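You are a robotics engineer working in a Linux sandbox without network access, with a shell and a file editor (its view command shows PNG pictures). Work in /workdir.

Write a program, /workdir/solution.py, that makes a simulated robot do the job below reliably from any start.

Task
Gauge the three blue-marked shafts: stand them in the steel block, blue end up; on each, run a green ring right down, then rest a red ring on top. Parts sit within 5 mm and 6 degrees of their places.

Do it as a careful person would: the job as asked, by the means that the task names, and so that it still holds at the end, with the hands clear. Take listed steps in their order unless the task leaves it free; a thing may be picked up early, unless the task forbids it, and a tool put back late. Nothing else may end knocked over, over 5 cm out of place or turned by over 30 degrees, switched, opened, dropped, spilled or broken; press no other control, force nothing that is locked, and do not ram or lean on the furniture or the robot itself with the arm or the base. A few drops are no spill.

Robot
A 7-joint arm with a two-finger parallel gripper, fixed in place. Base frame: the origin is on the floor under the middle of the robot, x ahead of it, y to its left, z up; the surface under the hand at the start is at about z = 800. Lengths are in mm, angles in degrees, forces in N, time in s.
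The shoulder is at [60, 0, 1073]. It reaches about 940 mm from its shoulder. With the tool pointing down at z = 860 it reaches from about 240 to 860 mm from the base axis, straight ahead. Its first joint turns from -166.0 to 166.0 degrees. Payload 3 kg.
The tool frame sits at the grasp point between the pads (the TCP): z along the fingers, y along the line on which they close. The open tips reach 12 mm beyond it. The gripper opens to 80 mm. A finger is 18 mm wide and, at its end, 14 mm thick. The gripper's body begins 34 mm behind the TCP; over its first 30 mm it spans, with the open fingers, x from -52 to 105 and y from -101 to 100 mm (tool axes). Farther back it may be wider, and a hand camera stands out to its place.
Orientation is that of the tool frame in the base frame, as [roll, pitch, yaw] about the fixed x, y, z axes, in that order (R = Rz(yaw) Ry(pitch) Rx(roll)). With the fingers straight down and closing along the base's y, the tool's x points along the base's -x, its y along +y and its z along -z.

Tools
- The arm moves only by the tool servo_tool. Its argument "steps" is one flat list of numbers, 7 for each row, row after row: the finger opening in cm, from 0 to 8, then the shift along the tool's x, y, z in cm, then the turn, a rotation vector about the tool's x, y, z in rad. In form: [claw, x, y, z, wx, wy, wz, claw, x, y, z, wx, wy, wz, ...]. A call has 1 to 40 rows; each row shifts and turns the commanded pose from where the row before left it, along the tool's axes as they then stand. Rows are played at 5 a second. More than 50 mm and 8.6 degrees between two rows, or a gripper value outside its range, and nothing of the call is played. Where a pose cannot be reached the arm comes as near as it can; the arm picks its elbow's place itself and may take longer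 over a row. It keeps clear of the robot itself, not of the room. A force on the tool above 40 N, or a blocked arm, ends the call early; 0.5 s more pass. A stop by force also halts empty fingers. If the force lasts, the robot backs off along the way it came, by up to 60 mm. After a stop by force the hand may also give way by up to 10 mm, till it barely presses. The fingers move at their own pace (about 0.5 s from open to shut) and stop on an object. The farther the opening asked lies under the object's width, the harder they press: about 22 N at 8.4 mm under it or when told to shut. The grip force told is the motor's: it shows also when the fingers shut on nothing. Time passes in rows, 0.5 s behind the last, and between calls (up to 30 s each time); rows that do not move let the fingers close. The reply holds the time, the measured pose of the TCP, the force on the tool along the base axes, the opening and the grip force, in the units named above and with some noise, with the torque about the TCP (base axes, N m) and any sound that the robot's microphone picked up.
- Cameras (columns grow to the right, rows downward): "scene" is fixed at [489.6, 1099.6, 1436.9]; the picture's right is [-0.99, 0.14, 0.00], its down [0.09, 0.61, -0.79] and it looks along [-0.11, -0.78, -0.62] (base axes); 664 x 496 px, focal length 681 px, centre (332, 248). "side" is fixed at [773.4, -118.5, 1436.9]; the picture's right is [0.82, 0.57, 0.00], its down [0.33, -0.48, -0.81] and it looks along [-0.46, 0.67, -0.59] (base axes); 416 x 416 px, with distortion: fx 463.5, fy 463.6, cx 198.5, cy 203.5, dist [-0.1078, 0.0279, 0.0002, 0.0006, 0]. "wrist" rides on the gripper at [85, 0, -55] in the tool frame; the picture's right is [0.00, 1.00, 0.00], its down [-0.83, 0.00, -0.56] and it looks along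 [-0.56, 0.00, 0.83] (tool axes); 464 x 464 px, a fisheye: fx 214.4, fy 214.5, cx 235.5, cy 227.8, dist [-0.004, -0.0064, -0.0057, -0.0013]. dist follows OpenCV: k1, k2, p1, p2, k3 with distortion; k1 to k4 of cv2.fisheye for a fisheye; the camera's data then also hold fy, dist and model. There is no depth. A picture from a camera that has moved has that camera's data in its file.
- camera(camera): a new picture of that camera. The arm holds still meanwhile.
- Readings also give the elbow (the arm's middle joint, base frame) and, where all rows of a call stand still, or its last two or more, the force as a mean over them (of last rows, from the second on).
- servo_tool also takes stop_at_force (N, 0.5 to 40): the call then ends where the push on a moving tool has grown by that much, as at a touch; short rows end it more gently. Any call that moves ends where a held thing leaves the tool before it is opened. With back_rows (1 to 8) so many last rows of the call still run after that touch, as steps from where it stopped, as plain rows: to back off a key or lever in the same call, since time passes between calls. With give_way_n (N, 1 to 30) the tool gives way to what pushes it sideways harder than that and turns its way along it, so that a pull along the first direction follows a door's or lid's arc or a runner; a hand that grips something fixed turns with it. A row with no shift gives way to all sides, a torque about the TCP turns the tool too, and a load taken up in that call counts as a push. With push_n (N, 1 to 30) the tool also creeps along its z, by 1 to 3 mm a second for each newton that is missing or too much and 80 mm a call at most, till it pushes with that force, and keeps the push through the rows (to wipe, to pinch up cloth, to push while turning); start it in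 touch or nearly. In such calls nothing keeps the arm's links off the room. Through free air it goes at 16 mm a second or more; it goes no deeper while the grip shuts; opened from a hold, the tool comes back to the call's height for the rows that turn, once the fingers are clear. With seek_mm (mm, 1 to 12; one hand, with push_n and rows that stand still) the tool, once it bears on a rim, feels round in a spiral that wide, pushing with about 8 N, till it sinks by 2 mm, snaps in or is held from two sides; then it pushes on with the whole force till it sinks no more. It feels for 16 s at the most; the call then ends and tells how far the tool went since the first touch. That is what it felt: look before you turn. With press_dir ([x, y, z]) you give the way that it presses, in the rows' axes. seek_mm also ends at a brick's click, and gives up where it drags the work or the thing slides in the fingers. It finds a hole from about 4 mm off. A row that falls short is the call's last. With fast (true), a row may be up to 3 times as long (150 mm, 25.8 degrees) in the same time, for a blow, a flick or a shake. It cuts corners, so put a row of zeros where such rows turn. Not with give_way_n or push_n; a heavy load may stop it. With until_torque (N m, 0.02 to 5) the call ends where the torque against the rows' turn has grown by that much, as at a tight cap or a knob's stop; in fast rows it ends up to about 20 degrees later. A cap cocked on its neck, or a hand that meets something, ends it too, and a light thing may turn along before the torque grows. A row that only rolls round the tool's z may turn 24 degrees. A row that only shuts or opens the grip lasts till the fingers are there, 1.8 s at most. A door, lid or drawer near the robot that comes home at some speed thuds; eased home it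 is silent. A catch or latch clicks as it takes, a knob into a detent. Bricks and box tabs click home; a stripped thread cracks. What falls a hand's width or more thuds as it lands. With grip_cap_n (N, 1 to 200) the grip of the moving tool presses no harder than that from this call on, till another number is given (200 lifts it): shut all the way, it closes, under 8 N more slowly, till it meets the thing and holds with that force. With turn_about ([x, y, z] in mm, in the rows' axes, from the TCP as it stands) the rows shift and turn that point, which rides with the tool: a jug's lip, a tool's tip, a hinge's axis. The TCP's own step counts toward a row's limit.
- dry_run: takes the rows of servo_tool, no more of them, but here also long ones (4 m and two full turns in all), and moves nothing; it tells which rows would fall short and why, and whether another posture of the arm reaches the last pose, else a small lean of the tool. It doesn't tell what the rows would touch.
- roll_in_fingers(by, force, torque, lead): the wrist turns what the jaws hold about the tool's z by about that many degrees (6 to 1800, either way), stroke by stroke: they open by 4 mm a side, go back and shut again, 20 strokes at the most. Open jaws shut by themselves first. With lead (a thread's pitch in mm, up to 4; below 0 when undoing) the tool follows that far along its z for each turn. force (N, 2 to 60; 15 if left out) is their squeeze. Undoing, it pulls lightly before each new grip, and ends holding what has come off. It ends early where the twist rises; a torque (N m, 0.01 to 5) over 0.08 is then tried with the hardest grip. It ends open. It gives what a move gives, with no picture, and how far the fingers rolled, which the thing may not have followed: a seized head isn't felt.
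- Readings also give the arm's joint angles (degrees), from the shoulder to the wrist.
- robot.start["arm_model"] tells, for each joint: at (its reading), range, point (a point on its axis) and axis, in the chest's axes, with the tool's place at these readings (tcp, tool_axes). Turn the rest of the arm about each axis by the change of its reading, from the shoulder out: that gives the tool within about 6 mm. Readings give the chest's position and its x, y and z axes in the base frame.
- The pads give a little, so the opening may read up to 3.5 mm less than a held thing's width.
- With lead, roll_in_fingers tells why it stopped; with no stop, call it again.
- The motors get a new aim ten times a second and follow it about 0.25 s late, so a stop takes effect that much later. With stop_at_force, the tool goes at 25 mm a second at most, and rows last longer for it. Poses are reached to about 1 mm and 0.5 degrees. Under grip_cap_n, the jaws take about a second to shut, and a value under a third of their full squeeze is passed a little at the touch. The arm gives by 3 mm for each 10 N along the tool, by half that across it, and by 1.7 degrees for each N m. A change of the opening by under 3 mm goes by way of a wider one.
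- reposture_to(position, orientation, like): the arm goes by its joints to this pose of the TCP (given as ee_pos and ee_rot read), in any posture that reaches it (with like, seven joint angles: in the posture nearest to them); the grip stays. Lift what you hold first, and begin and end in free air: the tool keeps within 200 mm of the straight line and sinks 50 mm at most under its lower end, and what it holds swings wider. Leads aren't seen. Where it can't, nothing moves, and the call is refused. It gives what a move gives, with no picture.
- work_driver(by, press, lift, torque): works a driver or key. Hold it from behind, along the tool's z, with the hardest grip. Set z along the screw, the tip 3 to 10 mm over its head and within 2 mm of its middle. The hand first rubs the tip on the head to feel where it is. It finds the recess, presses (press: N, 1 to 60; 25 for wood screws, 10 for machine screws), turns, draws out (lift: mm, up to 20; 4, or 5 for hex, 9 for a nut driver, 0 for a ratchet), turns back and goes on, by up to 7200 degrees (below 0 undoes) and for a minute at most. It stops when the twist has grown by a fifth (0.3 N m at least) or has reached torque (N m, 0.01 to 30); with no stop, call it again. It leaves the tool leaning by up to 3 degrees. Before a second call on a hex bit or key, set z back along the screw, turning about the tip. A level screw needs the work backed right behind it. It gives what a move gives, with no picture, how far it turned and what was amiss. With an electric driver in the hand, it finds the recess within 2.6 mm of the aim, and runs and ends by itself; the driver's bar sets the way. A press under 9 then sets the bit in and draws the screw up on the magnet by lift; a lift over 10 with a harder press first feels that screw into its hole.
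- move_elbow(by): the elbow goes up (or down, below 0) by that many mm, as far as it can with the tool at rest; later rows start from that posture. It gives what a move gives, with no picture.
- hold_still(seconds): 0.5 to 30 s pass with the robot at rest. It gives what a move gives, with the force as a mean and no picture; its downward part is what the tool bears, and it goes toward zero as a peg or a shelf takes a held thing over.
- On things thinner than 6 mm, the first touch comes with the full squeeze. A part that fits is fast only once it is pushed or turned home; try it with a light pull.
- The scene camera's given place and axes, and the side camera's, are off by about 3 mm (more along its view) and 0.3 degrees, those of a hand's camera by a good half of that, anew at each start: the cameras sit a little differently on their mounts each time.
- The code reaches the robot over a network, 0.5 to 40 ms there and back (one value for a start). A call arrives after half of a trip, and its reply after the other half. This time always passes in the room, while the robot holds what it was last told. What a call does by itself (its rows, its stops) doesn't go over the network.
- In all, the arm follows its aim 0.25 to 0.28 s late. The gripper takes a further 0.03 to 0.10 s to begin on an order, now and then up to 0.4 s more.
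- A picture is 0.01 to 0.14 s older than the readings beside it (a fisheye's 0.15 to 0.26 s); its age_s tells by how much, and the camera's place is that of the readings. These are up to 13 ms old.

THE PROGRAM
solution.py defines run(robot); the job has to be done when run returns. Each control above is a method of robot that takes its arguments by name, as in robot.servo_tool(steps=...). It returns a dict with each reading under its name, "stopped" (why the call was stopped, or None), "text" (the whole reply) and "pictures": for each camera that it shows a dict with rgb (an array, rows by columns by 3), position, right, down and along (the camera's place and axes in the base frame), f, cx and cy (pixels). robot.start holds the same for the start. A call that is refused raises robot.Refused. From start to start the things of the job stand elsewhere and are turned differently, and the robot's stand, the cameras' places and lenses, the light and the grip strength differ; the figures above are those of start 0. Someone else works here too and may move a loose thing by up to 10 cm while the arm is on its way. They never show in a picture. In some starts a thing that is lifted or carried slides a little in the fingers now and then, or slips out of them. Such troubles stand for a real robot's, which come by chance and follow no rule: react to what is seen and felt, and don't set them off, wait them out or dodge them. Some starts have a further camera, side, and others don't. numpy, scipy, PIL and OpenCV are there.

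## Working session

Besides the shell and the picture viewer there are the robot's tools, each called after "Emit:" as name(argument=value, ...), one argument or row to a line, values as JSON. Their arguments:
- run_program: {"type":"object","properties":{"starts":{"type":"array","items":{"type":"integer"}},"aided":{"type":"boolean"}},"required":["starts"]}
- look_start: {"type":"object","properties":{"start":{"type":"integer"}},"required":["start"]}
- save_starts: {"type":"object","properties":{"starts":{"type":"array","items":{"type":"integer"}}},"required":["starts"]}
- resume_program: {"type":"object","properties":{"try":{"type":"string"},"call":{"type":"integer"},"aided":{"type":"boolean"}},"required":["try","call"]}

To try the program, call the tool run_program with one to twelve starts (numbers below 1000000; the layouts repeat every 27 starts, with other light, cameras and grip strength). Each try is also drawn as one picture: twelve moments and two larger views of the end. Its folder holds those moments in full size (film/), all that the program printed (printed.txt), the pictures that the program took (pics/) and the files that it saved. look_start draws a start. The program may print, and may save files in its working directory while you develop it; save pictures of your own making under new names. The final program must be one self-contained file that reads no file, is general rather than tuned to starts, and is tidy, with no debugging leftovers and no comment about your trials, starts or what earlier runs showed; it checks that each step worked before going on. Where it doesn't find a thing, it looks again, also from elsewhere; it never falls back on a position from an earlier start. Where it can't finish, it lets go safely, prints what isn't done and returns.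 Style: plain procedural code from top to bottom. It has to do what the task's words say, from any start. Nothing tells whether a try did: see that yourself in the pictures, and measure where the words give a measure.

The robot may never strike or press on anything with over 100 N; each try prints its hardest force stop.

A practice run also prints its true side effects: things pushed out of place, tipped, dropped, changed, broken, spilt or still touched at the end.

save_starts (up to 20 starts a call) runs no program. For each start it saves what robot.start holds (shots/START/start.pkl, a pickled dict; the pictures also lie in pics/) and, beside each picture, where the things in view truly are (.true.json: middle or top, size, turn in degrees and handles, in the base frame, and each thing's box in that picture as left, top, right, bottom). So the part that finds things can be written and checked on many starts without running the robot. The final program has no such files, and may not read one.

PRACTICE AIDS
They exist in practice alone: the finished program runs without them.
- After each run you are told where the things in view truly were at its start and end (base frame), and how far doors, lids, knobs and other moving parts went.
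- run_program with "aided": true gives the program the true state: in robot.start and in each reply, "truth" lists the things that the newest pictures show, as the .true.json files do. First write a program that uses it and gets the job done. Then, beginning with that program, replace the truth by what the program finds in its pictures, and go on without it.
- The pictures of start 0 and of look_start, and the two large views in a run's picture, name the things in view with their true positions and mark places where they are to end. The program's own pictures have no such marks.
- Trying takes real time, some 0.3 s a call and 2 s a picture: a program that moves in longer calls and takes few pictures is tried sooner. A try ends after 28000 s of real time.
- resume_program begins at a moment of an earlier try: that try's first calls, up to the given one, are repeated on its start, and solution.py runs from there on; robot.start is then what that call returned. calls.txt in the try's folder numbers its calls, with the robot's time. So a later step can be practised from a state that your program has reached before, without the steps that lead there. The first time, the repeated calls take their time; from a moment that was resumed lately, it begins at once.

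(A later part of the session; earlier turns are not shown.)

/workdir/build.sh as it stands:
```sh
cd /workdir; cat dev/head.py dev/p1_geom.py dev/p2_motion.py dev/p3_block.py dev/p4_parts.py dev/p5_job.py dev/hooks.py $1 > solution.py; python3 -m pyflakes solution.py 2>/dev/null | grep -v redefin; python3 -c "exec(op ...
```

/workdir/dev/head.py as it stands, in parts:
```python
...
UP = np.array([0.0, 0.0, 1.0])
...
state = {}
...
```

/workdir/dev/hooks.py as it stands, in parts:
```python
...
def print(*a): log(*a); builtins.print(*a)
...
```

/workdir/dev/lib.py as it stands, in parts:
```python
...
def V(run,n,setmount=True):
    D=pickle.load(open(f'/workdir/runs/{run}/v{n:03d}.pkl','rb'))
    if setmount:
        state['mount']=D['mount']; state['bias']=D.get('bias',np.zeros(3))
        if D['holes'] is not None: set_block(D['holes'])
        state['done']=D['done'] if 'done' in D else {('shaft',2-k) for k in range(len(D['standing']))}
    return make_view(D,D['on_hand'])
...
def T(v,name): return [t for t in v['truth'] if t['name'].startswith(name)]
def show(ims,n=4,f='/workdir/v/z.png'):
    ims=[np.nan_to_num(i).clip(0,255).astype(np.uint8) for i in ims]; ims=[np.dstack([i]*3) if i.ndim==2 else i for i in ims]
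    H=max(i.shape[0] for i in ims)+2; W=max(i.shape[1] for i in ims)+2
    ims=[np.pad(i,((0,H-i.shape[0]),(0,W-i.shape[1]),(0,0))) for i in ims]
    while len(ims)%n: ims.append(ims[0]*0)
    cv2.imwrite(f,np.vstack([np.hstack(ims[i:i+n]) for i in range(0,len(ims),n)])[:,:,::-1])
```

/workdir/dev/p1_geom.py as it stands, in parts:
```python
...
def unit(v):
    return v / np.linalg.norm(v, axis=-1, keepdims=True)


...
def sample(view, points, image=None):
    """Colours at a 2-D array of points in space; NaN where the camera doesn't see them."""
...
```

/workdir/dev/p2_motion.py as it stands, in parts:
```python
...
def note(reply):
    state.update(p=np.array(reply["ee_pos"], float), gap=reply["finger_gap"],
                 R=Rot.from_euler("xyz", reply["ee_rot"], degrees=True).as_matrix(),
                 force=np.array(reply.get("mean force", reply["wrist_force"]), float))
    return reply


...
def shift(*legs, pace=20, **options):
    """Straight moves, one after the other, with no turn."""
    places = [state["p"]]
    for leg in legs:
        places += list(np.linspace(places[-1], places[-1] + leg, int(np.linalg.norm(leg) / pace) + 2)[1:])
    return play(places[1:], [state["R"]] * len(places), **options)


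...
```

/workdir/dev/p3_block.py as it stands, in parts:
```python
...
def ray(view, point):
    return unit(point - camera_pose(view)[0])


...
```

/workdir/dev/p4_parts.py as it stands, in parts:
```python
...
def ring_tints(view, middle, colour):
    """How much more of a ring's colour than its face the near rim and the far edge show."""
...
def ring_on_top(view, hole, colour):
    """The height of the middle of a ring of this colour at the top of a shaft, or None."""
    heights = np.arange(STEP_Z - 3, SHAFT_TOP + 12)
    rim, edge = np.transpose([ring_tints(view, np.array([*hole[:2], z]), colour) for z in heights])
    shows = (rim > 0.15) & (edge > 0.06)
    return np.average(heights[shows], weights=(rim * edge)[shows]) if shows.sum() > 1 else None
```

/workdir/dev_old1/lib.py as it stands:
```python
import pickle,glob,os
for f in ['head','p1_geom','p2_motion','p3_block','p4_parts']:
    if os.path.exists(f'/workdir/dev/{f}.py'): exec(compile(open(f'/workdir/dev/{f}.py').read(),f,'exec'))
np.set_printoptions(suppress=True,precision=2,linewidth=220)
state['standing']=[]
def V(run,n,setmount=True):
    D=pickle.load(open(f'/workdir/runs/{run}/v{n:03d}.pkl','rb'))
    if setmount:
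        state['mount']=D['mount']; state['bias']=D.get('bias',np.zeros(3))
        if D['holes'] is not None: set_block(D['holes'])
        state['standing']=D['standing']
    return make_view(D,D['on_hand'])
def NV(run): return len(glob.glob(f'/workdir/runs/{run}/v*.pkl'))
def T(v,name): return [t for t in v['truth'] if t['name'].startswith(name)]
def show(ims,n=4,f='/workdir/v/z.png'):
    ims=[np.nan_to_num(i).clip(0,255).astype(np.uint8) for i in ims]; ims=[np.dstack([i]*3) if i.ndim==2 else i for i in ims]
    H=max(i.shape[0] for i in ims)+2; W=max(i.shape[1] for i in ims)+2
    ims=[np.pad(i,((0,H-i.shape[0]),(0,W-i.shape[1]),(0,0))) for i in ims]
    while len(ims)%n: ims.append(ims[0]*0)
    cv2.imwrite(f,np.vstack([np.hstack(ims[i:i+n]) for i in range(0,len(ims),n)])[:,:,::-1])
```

View /workdir/v/z.png

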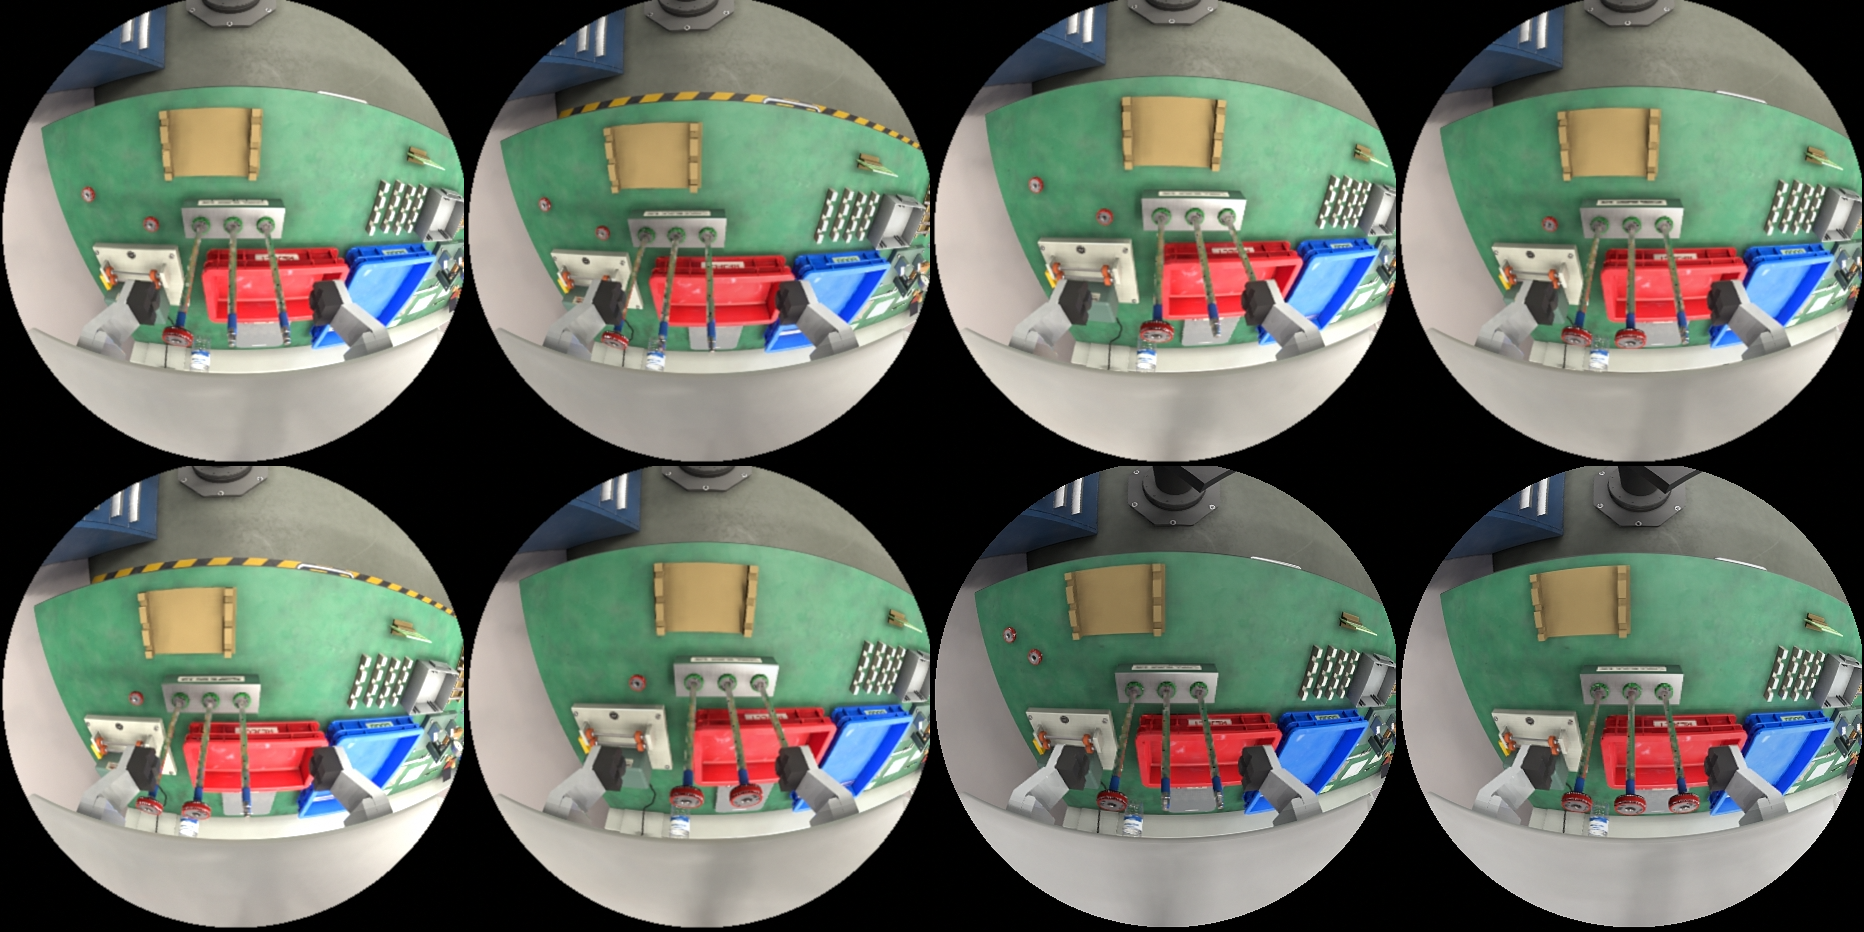

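```bash
cd /workdir; cat > /tmp/a.py <<'E'
exec(open('/workdir/dev/lib.py').read())
ims=[]
for run,ns in [('020_start51',[66,76,77,99]),('020_start34',[82]),('020_start44',[59,84,96])]:
    for n in ns:
        v=V(run,n)
        for i,h in enumerate(state['holes']):
            p=np.array([*h[:2],1051.]); s=ray(v,p); r=unit(np.cross(s,UP)); u=np.cross(r,s); t=np.arange(-30,30,.3)
            im=sample(v,p+t[None,:,None]*r-t[:,None,None]*u); ims.append(im)
            hs=np.arange(1045,1058,2)
            print(run,n,i,np.array([ring_tints(v,np.array([*h[:2],z]),'red') for z in hs]).T.round(2).tolist(), ring_on_top(v,h,'red'))
show(ims,6)
E
python3 /tmp/a.py
```

```text
020_start51 66 0 [[-0.46000000834465027, -0.28999999165534973, 0.05000000074505806, 0.4399999976158142, 0.5400000214576721, 0.30000001192092896, 0.20000000298023224], [-0.20999999344348907, -0.10999999940395355, -0.0, 0.05999999865889549, 0.009999999776482582, -0.03999999910593033, -0.03999999910593033]] None
020_start51 66 1 [[-0.1899999976158142, -0.05999999865889549, -0.029999999329447746, -0.019999999552965164, -0.0, -0.0, -0.0], [-0.029999999329447746, -0.029999999329447746, -0.09000000357627869, -0.07000000029802322, -0.029999999329447746, 0.0, 0.009999999776482582]] None
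020_start51 66 2 [[-0.07999999821186066, -0.009999999776482582, 0.0, 0.0, 0.0, 0.0, 0.0], [-0.019999999552965164, -0.029999999329447746, -0.10999999940395355, -0.09000000357627869, -0.029999999329447746, 0.0, 0.0]] None
020_start51 76 0 [[-0.47999998927116394, -0.30000001192092896, -0.029999999329447746, 0.36000001430511475, 0.5199999809265137, 0.2800000011920929, 0.17000000178813934], [-0.23000000417232513, -0.10000000149011612, 0.009999999776482582, 0.05999999865889549, 0.009999999776482582, -0.05000000074505806, -0.03999999910593033]] None
020_start51 76 1 [[-0.36000001430511475, -0.17000000178813934, 0.18000000715255737, 0.5400000214576721, 0.4099999964237213, 0.20999999344348907, 0.20999999344348907], [-0.20999999344348907, -0.12999999523162842, 0.05999999865889549, 0.12999999523162842, 0.07000000029802322, -0.05000000074505806, -0.029999999329447746]] 1051.3642029634912
020_start51 76 2 [[-0.10000000149011612, -0.05999999865889549, -0.029999999329447746, 0.0, 0.0, 0.0, -0.009999999776482582], [-0.0, -0.03999999910593033, -0.11999999731779099, -0.07000000029802322, -0.019999999552965164, -0.0, 0.0]] None
020_start51 77 0 [[-0.4699999988079071, -0.25999999046325684, -0.0, 0.3700000047683716, 0.49000000953674316, 0.20999999344348907, 0.12999999523162842], [-0.17000000178813934, -0.07000000029802322, -0.029999999329447746, 0.019999999552965164, -0.009999999776482582, -0.05000000074505806, -0.03999999910593033]] None
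020_start51 77 1 [[-0.4300000071525574, -0.23999999463558197, 0.20000000298023224, 0.5199999809265137, 0.4000000059604645, 0.20000000298023224, 0.18000000715255737], [-0.2199999988079071, -0.14000000059604645, 0.019999999552965164, 0.07000000029802322, 0.019999999552965164, -0.07999999821186066, -0.05000000074505806]] None
020_start51 77 2 [[-0.0, -0.0, 0.0, 0.0, 0.0, 0.0, -0.0], [-0.009999999776482582, -0.03999999910593033, -0.009999999776482582, 0.0, 0.009999999776482582, 0.009999999776482582, 0.0]] None
020_start51 99 0 [[-0.4099999964237213, -0.25999999046325684, 0.07000000029802322, 0.4399999976158142, 0.5199999809265137, 0.2199999988079071, 0.18000000715255737], [-0.1899999976158142, -0.03999999910593033, 0.009999999776482582, 0.07999999821186066, 0.029999999329447746, -0.05000000074505806, -0.05000000074505806]] 1051.509755164415
020_start51 99 1 [[-0.30000001192092896, -0.10000000149011612, 0.3199999928474426, 0.5600000023841858, 0.3700000047683716, 0.15000000596046448, 0.2199999988079071], [-0.1899999976158142, -0.10999999940395355, 0.07999999821186066, 0.10999999940395355, 0.029999999329447746, -0.07000000029802322, -0.029999999329447746]] 1050.7399231330435
020_start51 99 2 [[-0.25, 0.11999999731779099, 0.5199999809265137, 0.49000000953674316, 0.25, 0.2199999988079071, 0.11999999731779099], [-0.23999999463558197, -0.03999999910593033, 0.11999999731779099, 0.12999999523162842, 0.029999999329447746, -0.07000000029802322, -0.03999999910593033]] 1050.0878086428963
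020_start34 82 0 [[-0.3799999952316284, -0.019999999552965164, 0.5, 0.5799999833106995, 0.27000001072883606, 0.25999999046325684, 0.10999999940395355], [-0.1899999976158142, -0.05999999865889549, 0.15000000596046448, 0.14000000059604645, -0.019999999552965164, -0.05999999865889549, -0.05000000074505806]] 1050.3575364417604
020_start34 82 1 [[-0.3400000035762787, -0.09000000357627869, 0.5199999809265137, 0.5899999737739563, 0.36000001430511475, 0.30000001192092896, 0.1899999976158142], [-0.2199999988079071, -0.10000000149011612, 0.11999999731779099, 0.14000000059604645, -0.029999999329447746, -0.029999999329447746, -0.029999999329447746]] 1050.3546999521795
020_start34 82 2 [[-0.23999999463558197, -0.05999999865889549, 0.36000001430511475, 0.5600000023841858, 0.47999998927116394, 0.23000000417232513, 0.12999999523162842], [-0.18000000715255737, -0.11999999731779099, 0.05999999865889549, 0.07999999821186066, -0.03999999910593033, -0.03999999910593033, -0.03999999910593033]] 1050.1877537566522
020_start44 59 0 [[-0.33000001311302185, -0.10000000149011612, 0.20999999344348907, 0.5199999809265137, 0.3499999940395355, 0.1599999964237213, 0.14000000059604645], [-0.15000000596046448, -0.03999999910593033, 0.029999999329447746, 0.029999999329447746, -0.03999999910593033, -0.03999999910593033, -0.05999999865889549]] None
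020_start44 59 1 [[-0.09000000357627869, -0.009999999776482582, -0.009999999776482582, -0.009999999776482582, -0.019999999552965164, -0.05999999865889549, -0.07000000029802322], [-0.009999999776482582, -0.03999999910593033, -0.05999999865889549, -0.019999999552965164, -0.009999999776482582, -0.009999999776482582, -0.009999999776482582]] None
020_start44 59 2 [[-0.05000000074505806, -0.029999999329447746, -0.019999999552965164, -0.009999999776482582, -0.029999999329447746, -0.019999999552965164, -0.03999999910593033], [-0.1599999964237213, -0.1599999964237213, -0.10999999940395355, -0.029999999329447746, -0.009999999776482582, -0.009999999776482582, -0.009999999776482582]] None
020_start44 84 0 [[-0.38999998569488525, -0.07999999821186066, 0.38999998569488525, 0.5400000214576721, 0.36000001430511475, 0.2800000011920929, 0.1599999964237213], [-0.1899999976158142, -0.07999999821186066, 0.09000000357627869, 0.10999999940395355, 0.009999999776482582, -0.05000000074505806, -0.05000000074505806]] 1050.5790187492437
020_start44 84 1 [[-0.4000000059604645, -0.09000000357627869, 0.38999998569488525, 0.5600000023841858, 0.3700000047683716, 0.30000001192092896, 0.1599999964237213], [-0.23000000417232513, -0.03999999910593033, 0.05999999865889549, 0.07999999821186066, -0.0, -0.03999999910593033, -0.029999999329447746]] 1050.2022132478098
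020_start44 84 2 [[-0.41999998688697815, -0.12999999523162842, 0.23999999463558197, 0.5199999809265137, 0.46000000834465027, 0.27000001072883606, 0.1899999976158142], [-0.23999999463558197, -0.12999999523162842, 0.009999999776482582, 0.05000000074505806, -0.029999999329447746, -0.03999999910593033, -0.03999999910593033]] None
020_start44 96 0 [[-0.3700000047683716, -0.07999999821186066, 0.3400000035762787, 0.550000011920929, 0.3199999928474426, 0.2199999988079071, 0.15000000596046448], [-0.18000000715255737, -0.07000000029802322, 0.10999999940395355, 0.11999999731779099, 0.019999999552965164, -0.05999999865889549, -0.05000000074505806]] 1050.5548655311532
020_start44 96 1 [[-0.3400000035762787, -0.05999999865889549, 0.4000000059604645, 0.5600000023841858, 0.33000001311302185, 0.1899999976158142, 0.15000000596046448], [-0.20000000298023224, -0.05999999865889549, 0.12999999523162842, 0.14000000059604645, 0.05000000074505806, -0.07999999821186066, -0.03999999910593033]] 1050.5609134185593
020_start44 96 2 [[-0.23000000417232513, -0.09000000357627869, 0.3100000023841858, 0.5199999809265137, 0.49000000953674316, 0.2800000011920929, 0.15000000596046448], [-0.1899999976158142, -0.11999999731779099, 0.029999999329447746, 0.05999999865889549, -0.019999999552965164, -0.05000000074505806, -0.03999999910593033]] None
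```

View /workdir/v/z.png

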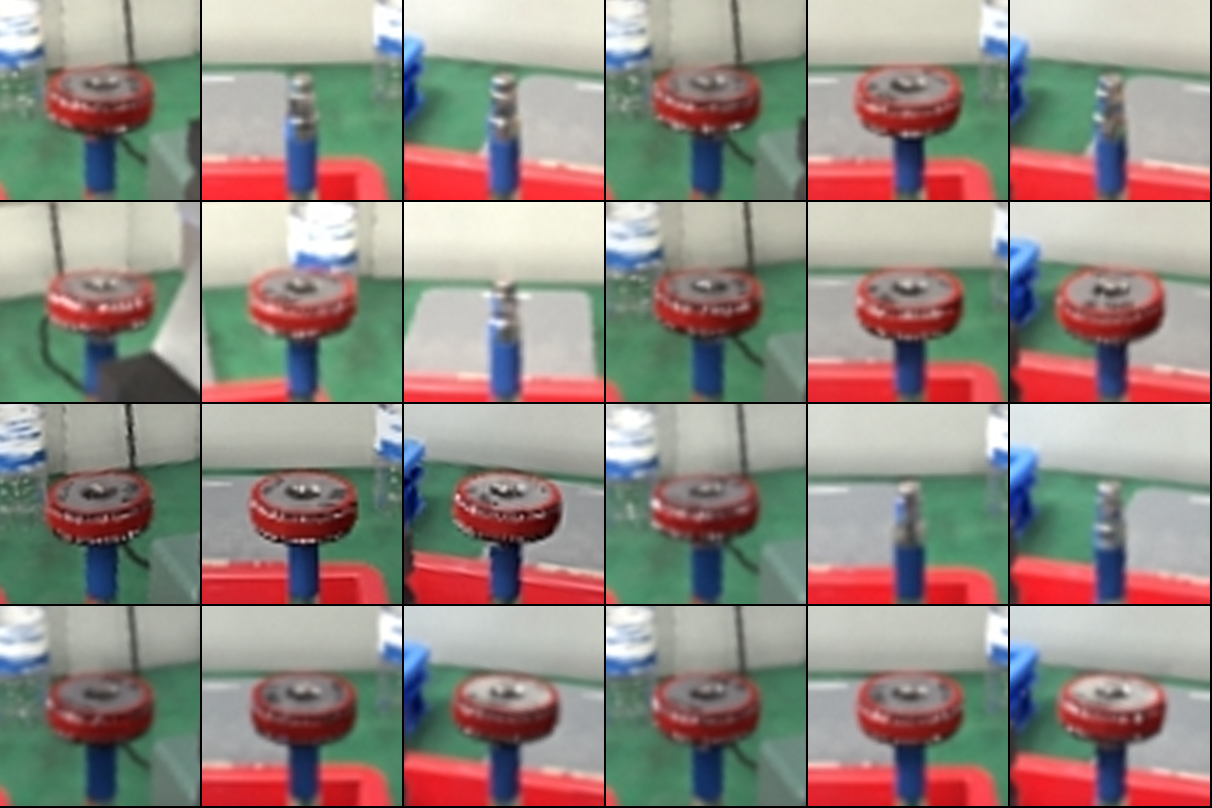

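```bash
cd /workdir; grep -l "find_tip\]" runs/*/log.txt; grep -h "find_tip\]" runs/020*/log.txt; cat > /tmp/a.py <<'E'
exec(open('/workdir/dev/lib.py').read())
ims=[]
for run,ns in [('020_start51',[12,13,19]),('020_start44',[18,19,25])]:
    for n in ns:
        v=V(run,n); print(v['who'])
        ims.append(cv2.resize(v['img'][250:450,135:335],None,fx=3,fy=3,interpolation=cv2.INTER_CUBIC))
show(ims,3)
E
python3 /tmp/a.py
```

```text
runs/020_start44/log.txt
runs/020_start51/log.txt
[pic 19 wrist find_tip]
[pic 13 wrist find_tip]
stand_shaft
find_tip
stand_shaft
stand_shaft
find_tip
stand_shaft
```

View /workdir/v/z.png

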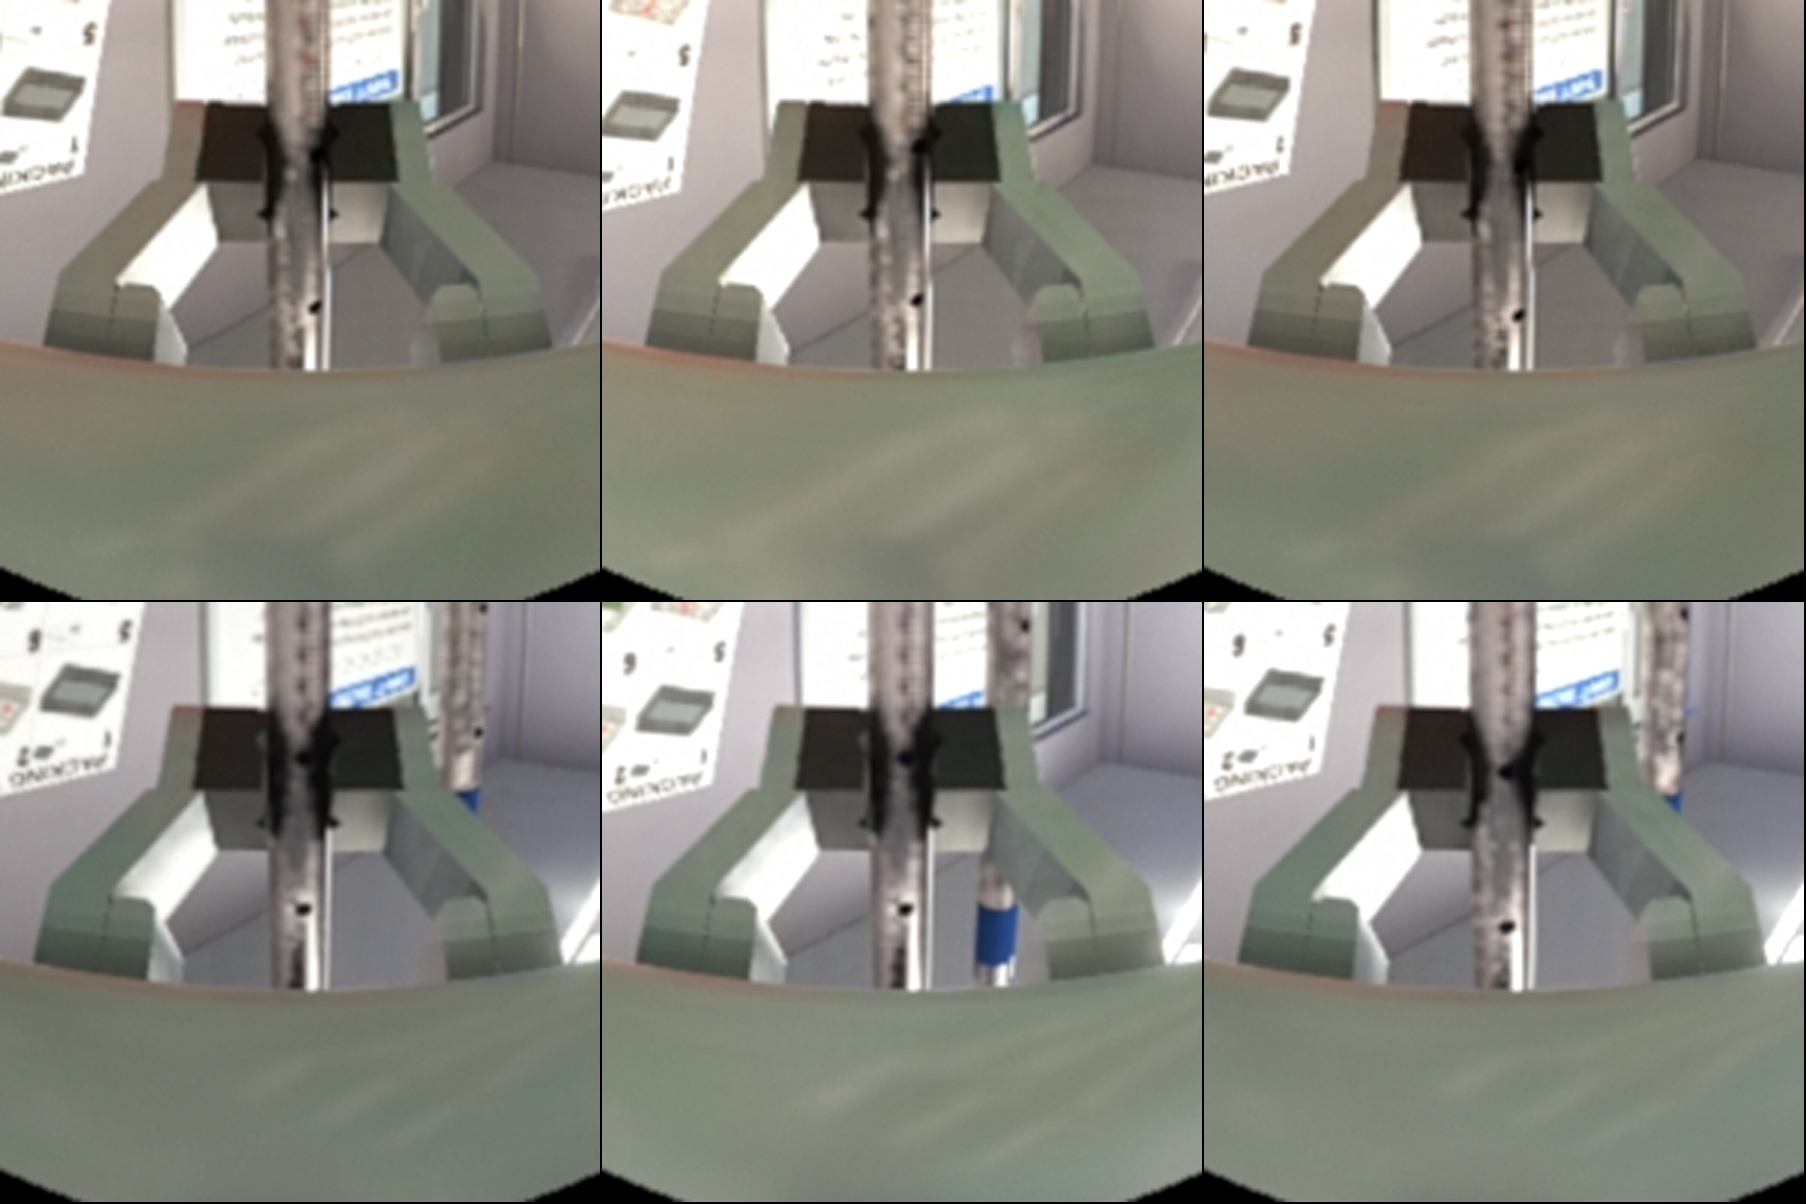

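```bash
cd /workdir; cat > /tmp/a.py <<'E'
exec(open('/workdir/dev/lib.py').read())
ims=[]
for run,ns in [('020_start51',[12,13,19]),('020_start44',[18,19,25]),('020_start34',[30,36,42])]:
    for n in ns:
        v=V(run,n); print(v['who'])
        ims.append(cv2.resize(v['img'][20:110,185:285][::-1,::-1],None,fx=5,fy=5,interpolation=cv2.INTER_CUBIC))
show(ims,3)
E
python3 /tmp/a.py
```

```text
stand_shaft
find_tip
stand_shaft
stand_shaft
find_tip
stand_shaft
stand_shaft
stand_shaft
stand_shaft
```

View /workdir/v/z.png

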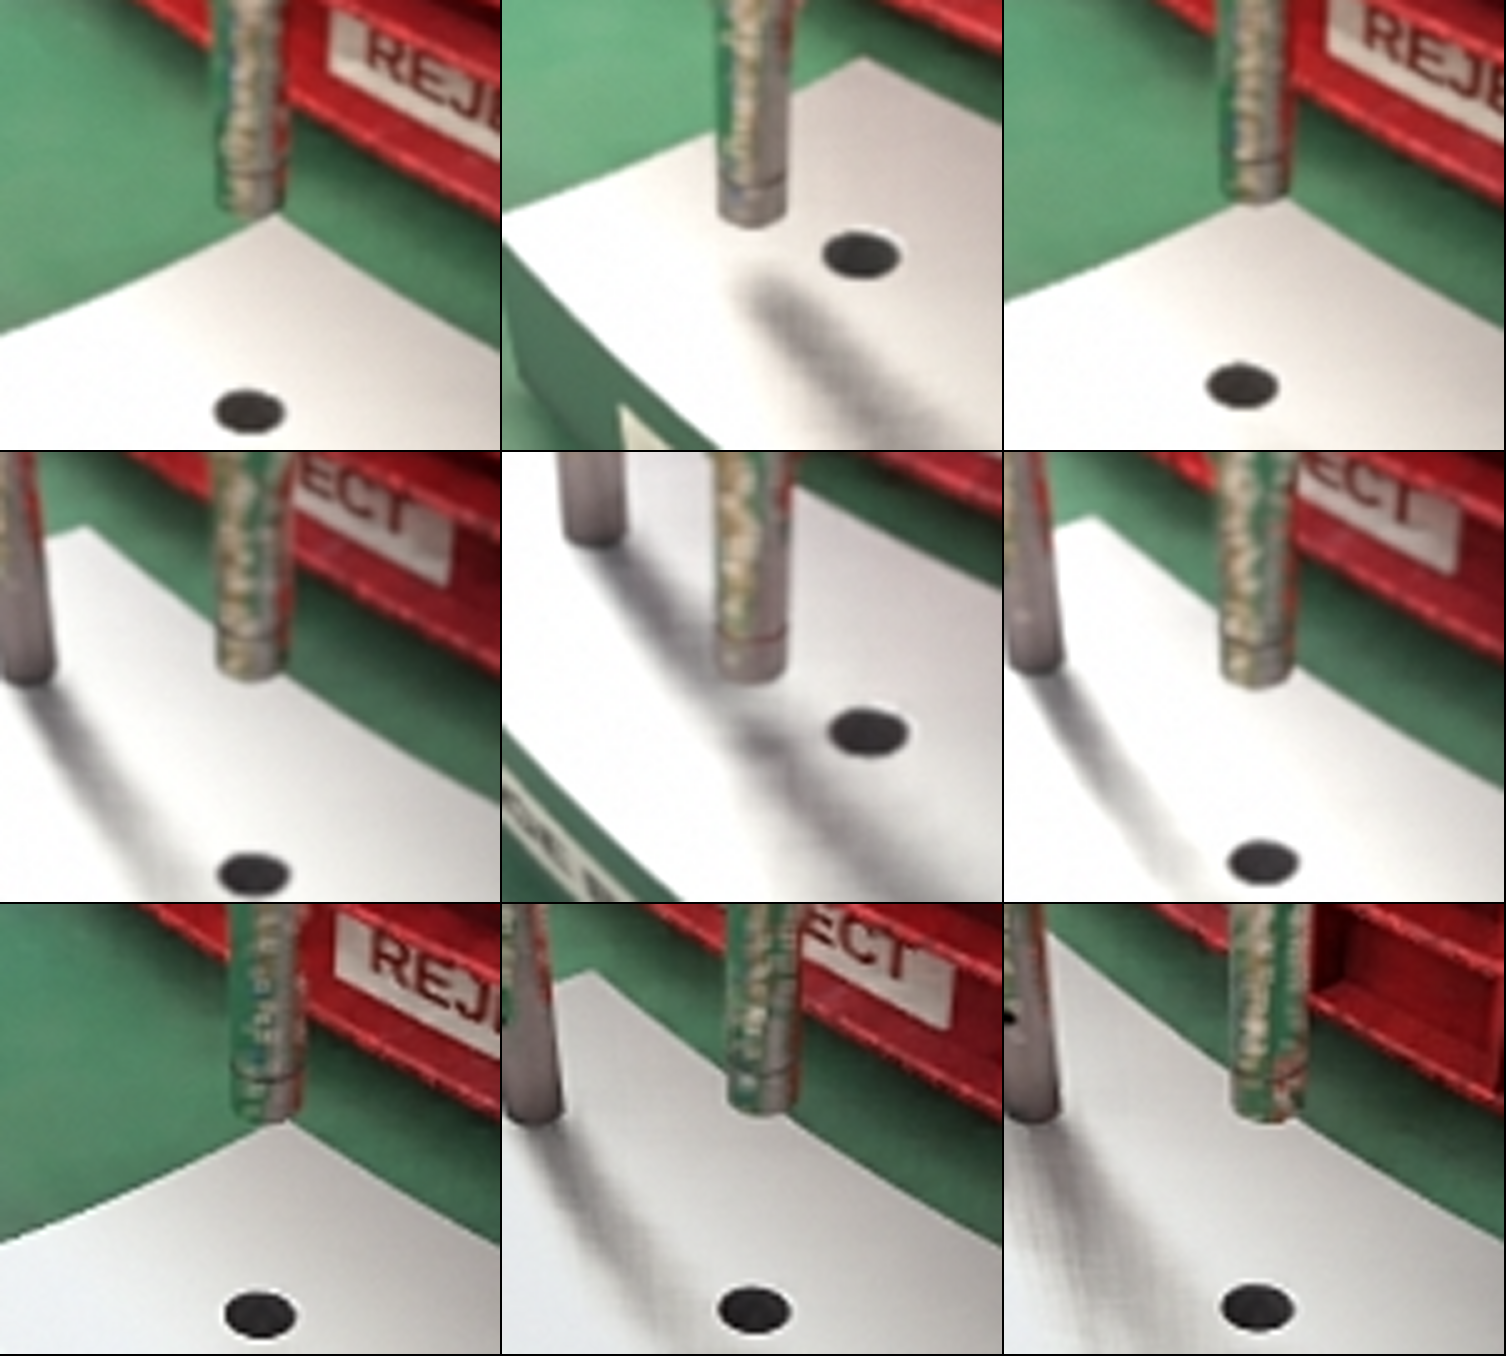

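```bash
cd /workdir; grep -B14 -A4 "something is in the way" runs/020_start34/log.txt | cut -c1-250; grep -A26 "\[pic 44 " runs/020_start51/log.txt | cut -c1-200
```

```text
  t22 c11 follow<glide<travel<measure_block [534.3 403.4 904.4 -24.9  -0. ] F [0.   0.04 0.15] gap 79.9 [63, 26, -24, 110, 15, 45, 55]  
[pic 5 wrist measure_block]
  t26 c13 follow<glide<travel<lookout [ 387.5  345.4 1010.5   44.8    0.1] F [-0.07 -0.12 -0.1 ] gap 79.9 [64, -8, -18, 137, -3, 50, 4]  
[pic 6 wrist lookout]
   near [('green', array([301., 497., 810.]), np.float64(0.5), np.float64(0.1)), ('green', array([351., 428., 810.]), np.float64(0.0), np.float64(0.0)), ('red', array([613., 361., 810.]), np.float64(29.2), np.float64(12.5)), ('red', array([572., 319.
  t59 c15 follow<glide<travel<measure_ring [616.5 404.5 934.4  30.5  -0.5] F [0.44 0.02 0.14] gap 79.9 [54, 34, -21, 92, 15, 56, -3]  
[pic 7 wrist measure_ring]
  t61 c17 follow<glide<travel<measure_ring [653.  343.2 935.3  30.6   0.2] F [ 0.43 -0.26 -0.14] gap 79.9 [48, 33, -22, 93, 15, 55, -9]  
[pic 8 wrist measure_ring]
   ring [615.45 361.69 809.73] 0.07052537706083024
   ring grasp [614.07 361.32 814.46  15.44   9.  ] 9.98
  t65 c19 follow<glide<travel<take_ring [614.5 361.  914.2  15.3   9.2] F [-0.38  0.02  0.24] gap 46.1 [59, 29, -27, 108, 16, 37, 8]  
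[pic 9 wrist take_ring]
  t69 c21 follow<lower_to<take<take_ring [614.1 361.9 841.5  15.4   9.2] F [-0.6 -0.3  0.4] gap 46.1 [55, 36, -22, 108, 20, 30, 5] stopped in row 15: the force on the tool changed by as much  
Moving a ring aside: something is in the way of the hand
  t70 c22 follow<rise<withdraw<make_room [613.5 361.8 860.9  15.4   9.2] F [-0.17  0.08  0.11] gap 46.1 [56, 34, -23, 108, 18, 32, 6]  
  t73 c23 follow<glide<rise<withdraw [ 616.   362.5 1094.4   15.4    9.2] F [-0.33 -0.21  0.42] gap 46.1 [59, 16, -28, 98, 6, 58, 14]  
  t76 c24 follow<glide<travel<lookout [ 387.5  343.4 1011.8   45.3    0.1] F [-0.28 -0.09  0.05] gap 79.8 [71, -9, -24, 137, -4, 50, 4]  
[pic 10 wrist lookout]
[pic 44 wrist place_ring]
      truly in hand green ring gauge [ 2.9 -0.  12.8] [ 584.  614. 1081.] 91.0 0 [1076.0, 1086.0]
  t415 c172 shift<place_ring<gauge_shafts [ 582.6  610.3 1082.8   45.3   27.3] F [-0.3  0.2  0.1] gap 30.3 [48, 33, 2, 78, -5, 41, 7]  
  t420 c173 shift<work_down<place_ring<gauge_shafts [ 582.7  611.1 1062.9   45.3   27.2] F [ 0.  -0.4 -0.4] gap 30.3 [48, 34, 2, 79, -5, 39, 7] stopped in row 22: the force on the tool changed by as m
   feel [   0.49    0.13 1045.4 ]
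  t422 c174 shift<work_down<place_ring<gauge_shafts [ 580.3  610.8 1063.8   45.3   27.3] F [ 0.4 -0.3  0.6] gap 30.3 [48, 34, 2, 80, -5, 38, 8] stopped in row 9: the force on the tool changed by as mu
   feel [  -1.89   -0.15 1046.31]
  t425 c175 shift<work_down<place_ring<gauge_shafts [ 582.6  610.9 1062.8   45.3   27.2] F [-0.2  0.4 -1. ] gap 30.3 [47, 34, 2, 79, -5, 39, 7] stopped in row 11: the force on the tool changed by as m
   feel [   0.39   -0.07 1045.3 ]
  t427 c176 shift<work_down<place_ring<gauge_shafts [ 582.   611.4 1063.8   45.3   27.5] F [ 0.1 -0.3  0.3] gap 30.3 [48, 34, 2, 79, -5, 38, 7] stopped in row 9: the force on the tool changed by as mu
   feel [  -0.14    0.5  1046.32]
  t430 c177 shift<work_down<place_ring<gauge_shafts [ 581.6  609.4 1063.5   45.2   27.7] F [ 1.  -0.2  0.5] gap 30.3 [47, 33, 2, 80, -5, 38, 7] stopped in row 10: the force on the tool changed by as m
   feel [  -0.5    -1.46 1046.03]
  t433 c178 shift<work_down<place_ring<gauge_shafts [ 581.6  612.3 1063.5   45.2   27.3] F [ 0.3 -0.3  0.3] gap 30.3 [47, 34, 2, 79, -5, 39, 8] stopped in row 11: the force on the tool changed by as m
   feel [  -0.62    1.39 1046.01]
  t435 c179 shift<work_down<place_ring<gauge_shafts [ 583.7  610.1 1063.4   45.2   27.3] F [-0.1 -0.6  0.1] gap 30.3 [47, 34, 2, 79, -5, 39, 7] stopped in row 11: the force on the tool changed by as m
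   feel [   1.48   -0.81 1045.91]
  t438 c180 shift<work_down<place_ring<gauge_shafts [ 583.9  613.  1063.5   45.2   27.3] F [ 0.7 -1.3 -0.6] gap 30.3 [47, 34, 2, 78, -5, 39, 7] stopped in row 10: the force on the tool changed by as m
   feel [   1.68    2.09 1046.01]
  t440 c181 shift<work_down<place_ring<gauge_shafts [ 582.7  611.4 1062.9   45.3   27.2] F [0.  0.6 0. ] gap 30.3 [47, 34, 2, 79, -5, 39, 7] stopped in row 10: the force on the tool changed by as much
   feel [   0.45    0.47 1045.4 ]
  t443 c182 shift<work_down<place_ring<gauge_shafts [ 581.7  610.6 1063.6   45.3   27.3] F [0.5 0.1 0.9] gap 30.3 [47, 34, 2, 79, -5, 39, 7] stopped in row 10: the force on the tool changed by as much
   feel [  -0.52   -0.31 1046.11]
  t446 c183 shift<work_down<place_ring<gauge_shafts [ 583.4  609.  1063.5   45.2   27.3] F [0.  0.1 0.3] gap 30.3 [47, 34, 2, 79, -5, 39, 7] stopped in row 11: the force on the tool changed by as much
   feel [   1.18   -1.91 1046.01]
  t448 c184 shift<work_down<place_ring<gauge_shafts [ 584.3  611.  1063.4   45.2   27.3] F [-0.4  0.2 -0.3] gap 30.3 [47, 34, 2, 79, -5, 39, 7] stopped in row 11: the force on the tool changed by as m
   feel [   2.08    0.09 1045.91]
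```

```bash
cd /workdir; cat > /tmp/a.py <<'E'
exec(open('/workdir/dev/lib.py').read())
ims=[]
for run,ns in [('020_start34',[6,9,13,14,15,22])]:
    for n in ns:
        v=V(run,n); print(v['who'])
        ims.append(v['img'][::-1,::-1])
show([cv2.resize(i,None,fx=1.3,fy=1.3) for i in ims],3)
E
python3 /tmp/a.py
```

```text
lookout
take_ring
take_ring
take
lookout
lookout
```

View /workdir/v/z.png

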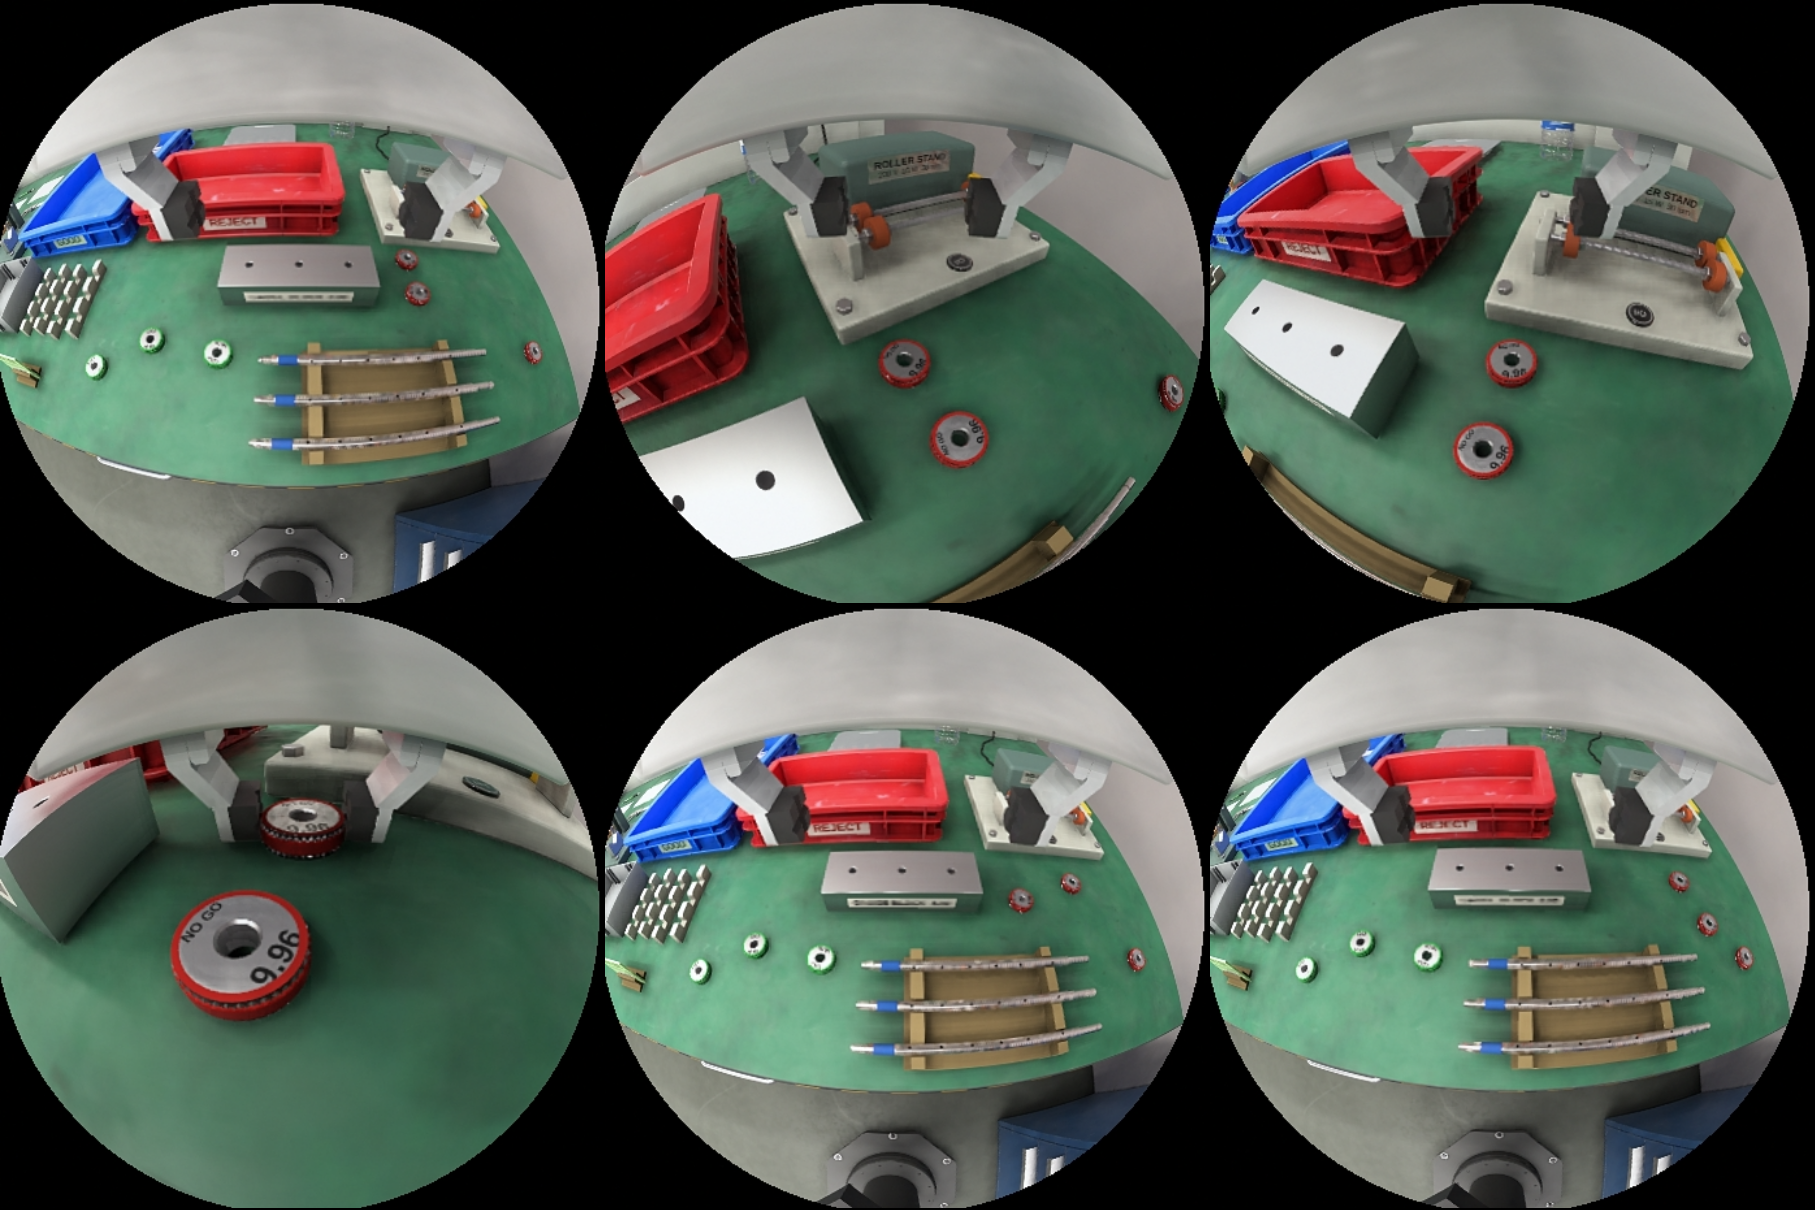

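```bash
cd /workdir; sed -n 168,178p runs/020_start51/calls.txt | cut -c1-150; cat > /tmp/t_jam.py <<'E'

def run(robot):
    state.clear()
    state.update({"robot": robot, "opening": 0, "mount": np.zeros(6), "bias": np.zeros(3), "done": set(),
                  "views": [], "low things": [], "trail": [], "tried": [], "blocked": []})
    note(robot.start)
    z0 = state["p"][2]
    for f in (4, 6, 8, 11):
        shift(-6*UP, pace=1.0, stop_at_force=f)
        print(f, state["p"], state["force"])
        if state["p"][2] < z0 - 3: break
    r = note(robot.hold_still(seconds=1)); print(state["force"], r["torque"])
E
sh build.sh /tmp/t_jam.py
```

```text
168 403.1 s camera
169 405.4 s servo_tool
170 414.0 s servo_tool
171 414.0 s camera
172 415.1 s servo_tool
173 420.0 s servo_tool
174 422.3 s servo_tool
175 425.0 s servo_tool
176 427.4 s servo_tool
177 429.9 s servo_tool
178 432.6 s servo_tool
```

Emit:
resume_program(
  try="020_start51",
  call=173,
  aided=true,
)

```text
start 51: the program ran to its end; ended at 423 s after 2 calls; force stops 0; side effects: green ring is still touched; picture: runs/021_start51/film.png
truly, at the start (base frame, mm): blue-marked shaft middle [487.0, 466.0, 821.0], turned -46.0 degrees; blue-marked shaft middle [517.0, 493.0, 821.0], turned -46.0 degrees; blue-marked shaft middle [548.0, 519.0, 821.0], turned -46.0 degrees; green ring gauge middle [422.0, 670.0, 805.0], turned -125.0 degrees; green ring gauge middle [337.0, 676.0, 805.0], turned 64.0 degrees; green ring gauge middle [352.0, 592.0, 805.0], turned -89.0 degrees; red ring gauge middle [762.0, 361.0, 805.0], turned -151.0 degrees; red ring gauge middle [719.0, 511.0, 805.0], turned 20.0 degrees; red ring gauge middle [573.0, 384.0, 805.0], turned 169.0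 degrees; top tool cabinet drawer middle [395.0, -254.0, 841.0], slid to 0.0 (shut 0.0, open 375.0)
truly, at the end (base frame, mm): blue-marked shaft middle [487.0, 466.0, 821.0], turned -46.0 degrees; blue-marked shaft middle [517.0, 492.0, 821.0], turned -46.0 degrees; blue-marked shaft middle [546.0, 653.0, 933.0], turned 1.0 degrees; green ring gauge middle [422.0, 670.0, 805.0], turned -125.0 degrees; green ring gauge middle [337.0, 676.0, 805.0], turned 64.0 degrees; green ring gauge middle [584.0, 614.0, 1033.0], turned 91.0 degrees; red ring gauge middle [762.0, 361.0, 805.0], turned -151.0 degrees; red ring gauge middle [719.0, 511.0, 805.0], turned 20.0 degrees; red ring gauge middle [573.0, 384.0, 805.0], turned 169.0 degrees; gauge block middle [585.0, 614.0, 819.0], turned -45.0 degrees; long shaft rest middle [517.0, 492.0, 811.0], turned -46.0 degrees; reject crate middle [643.0, 799.0, 837.0], turned -45.0 degrees; idle roller middle [835.0, 538.0, 850.0], turned to 0.0 degrees (shut 0.0, open 360.0); power key of the roller stand middle [815.0, 518.0, 821.0], slid to -0.0 (shut 0.0, open 2.0); driven roller middle [855.0, 558.0, 850.0], turned to 0.0 degrees (shut 0.0, open 360.0); notched comb middle [355.0, 812.0, 811.0], turned -45.0 degrees
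truly, parts that move: top tool cabinet drawer slides from 0 (shut) to 375 (open) mm: 0 at the start, 0 to 0 on the way, 0 at the end; power key of the roller stand slides from 0 (shut) to 2 (open) mm: -0 at the start, -0 to -0 on the way, -0 at the end; idle roller turns from 0 (shut) to 360 (open) degrees: 0 at the start, 0 to 0 on the way, 0 at the end; right bench drawer slides from 0 (shut) to 340 (open) mm: 0 at the start, 0 to 0 on the way, 0 at the end; driven roller turns from 0 (shut) to 360 (open) degrees: 0 at the start, 0 to 0 on the way, 0 at the end
4 [ 581.7  611.8 1045.1] [-1.1 -0.4 -0.4]
[-0.06  0.06 -0.58] [0.04, 0.0, -0.01]
```

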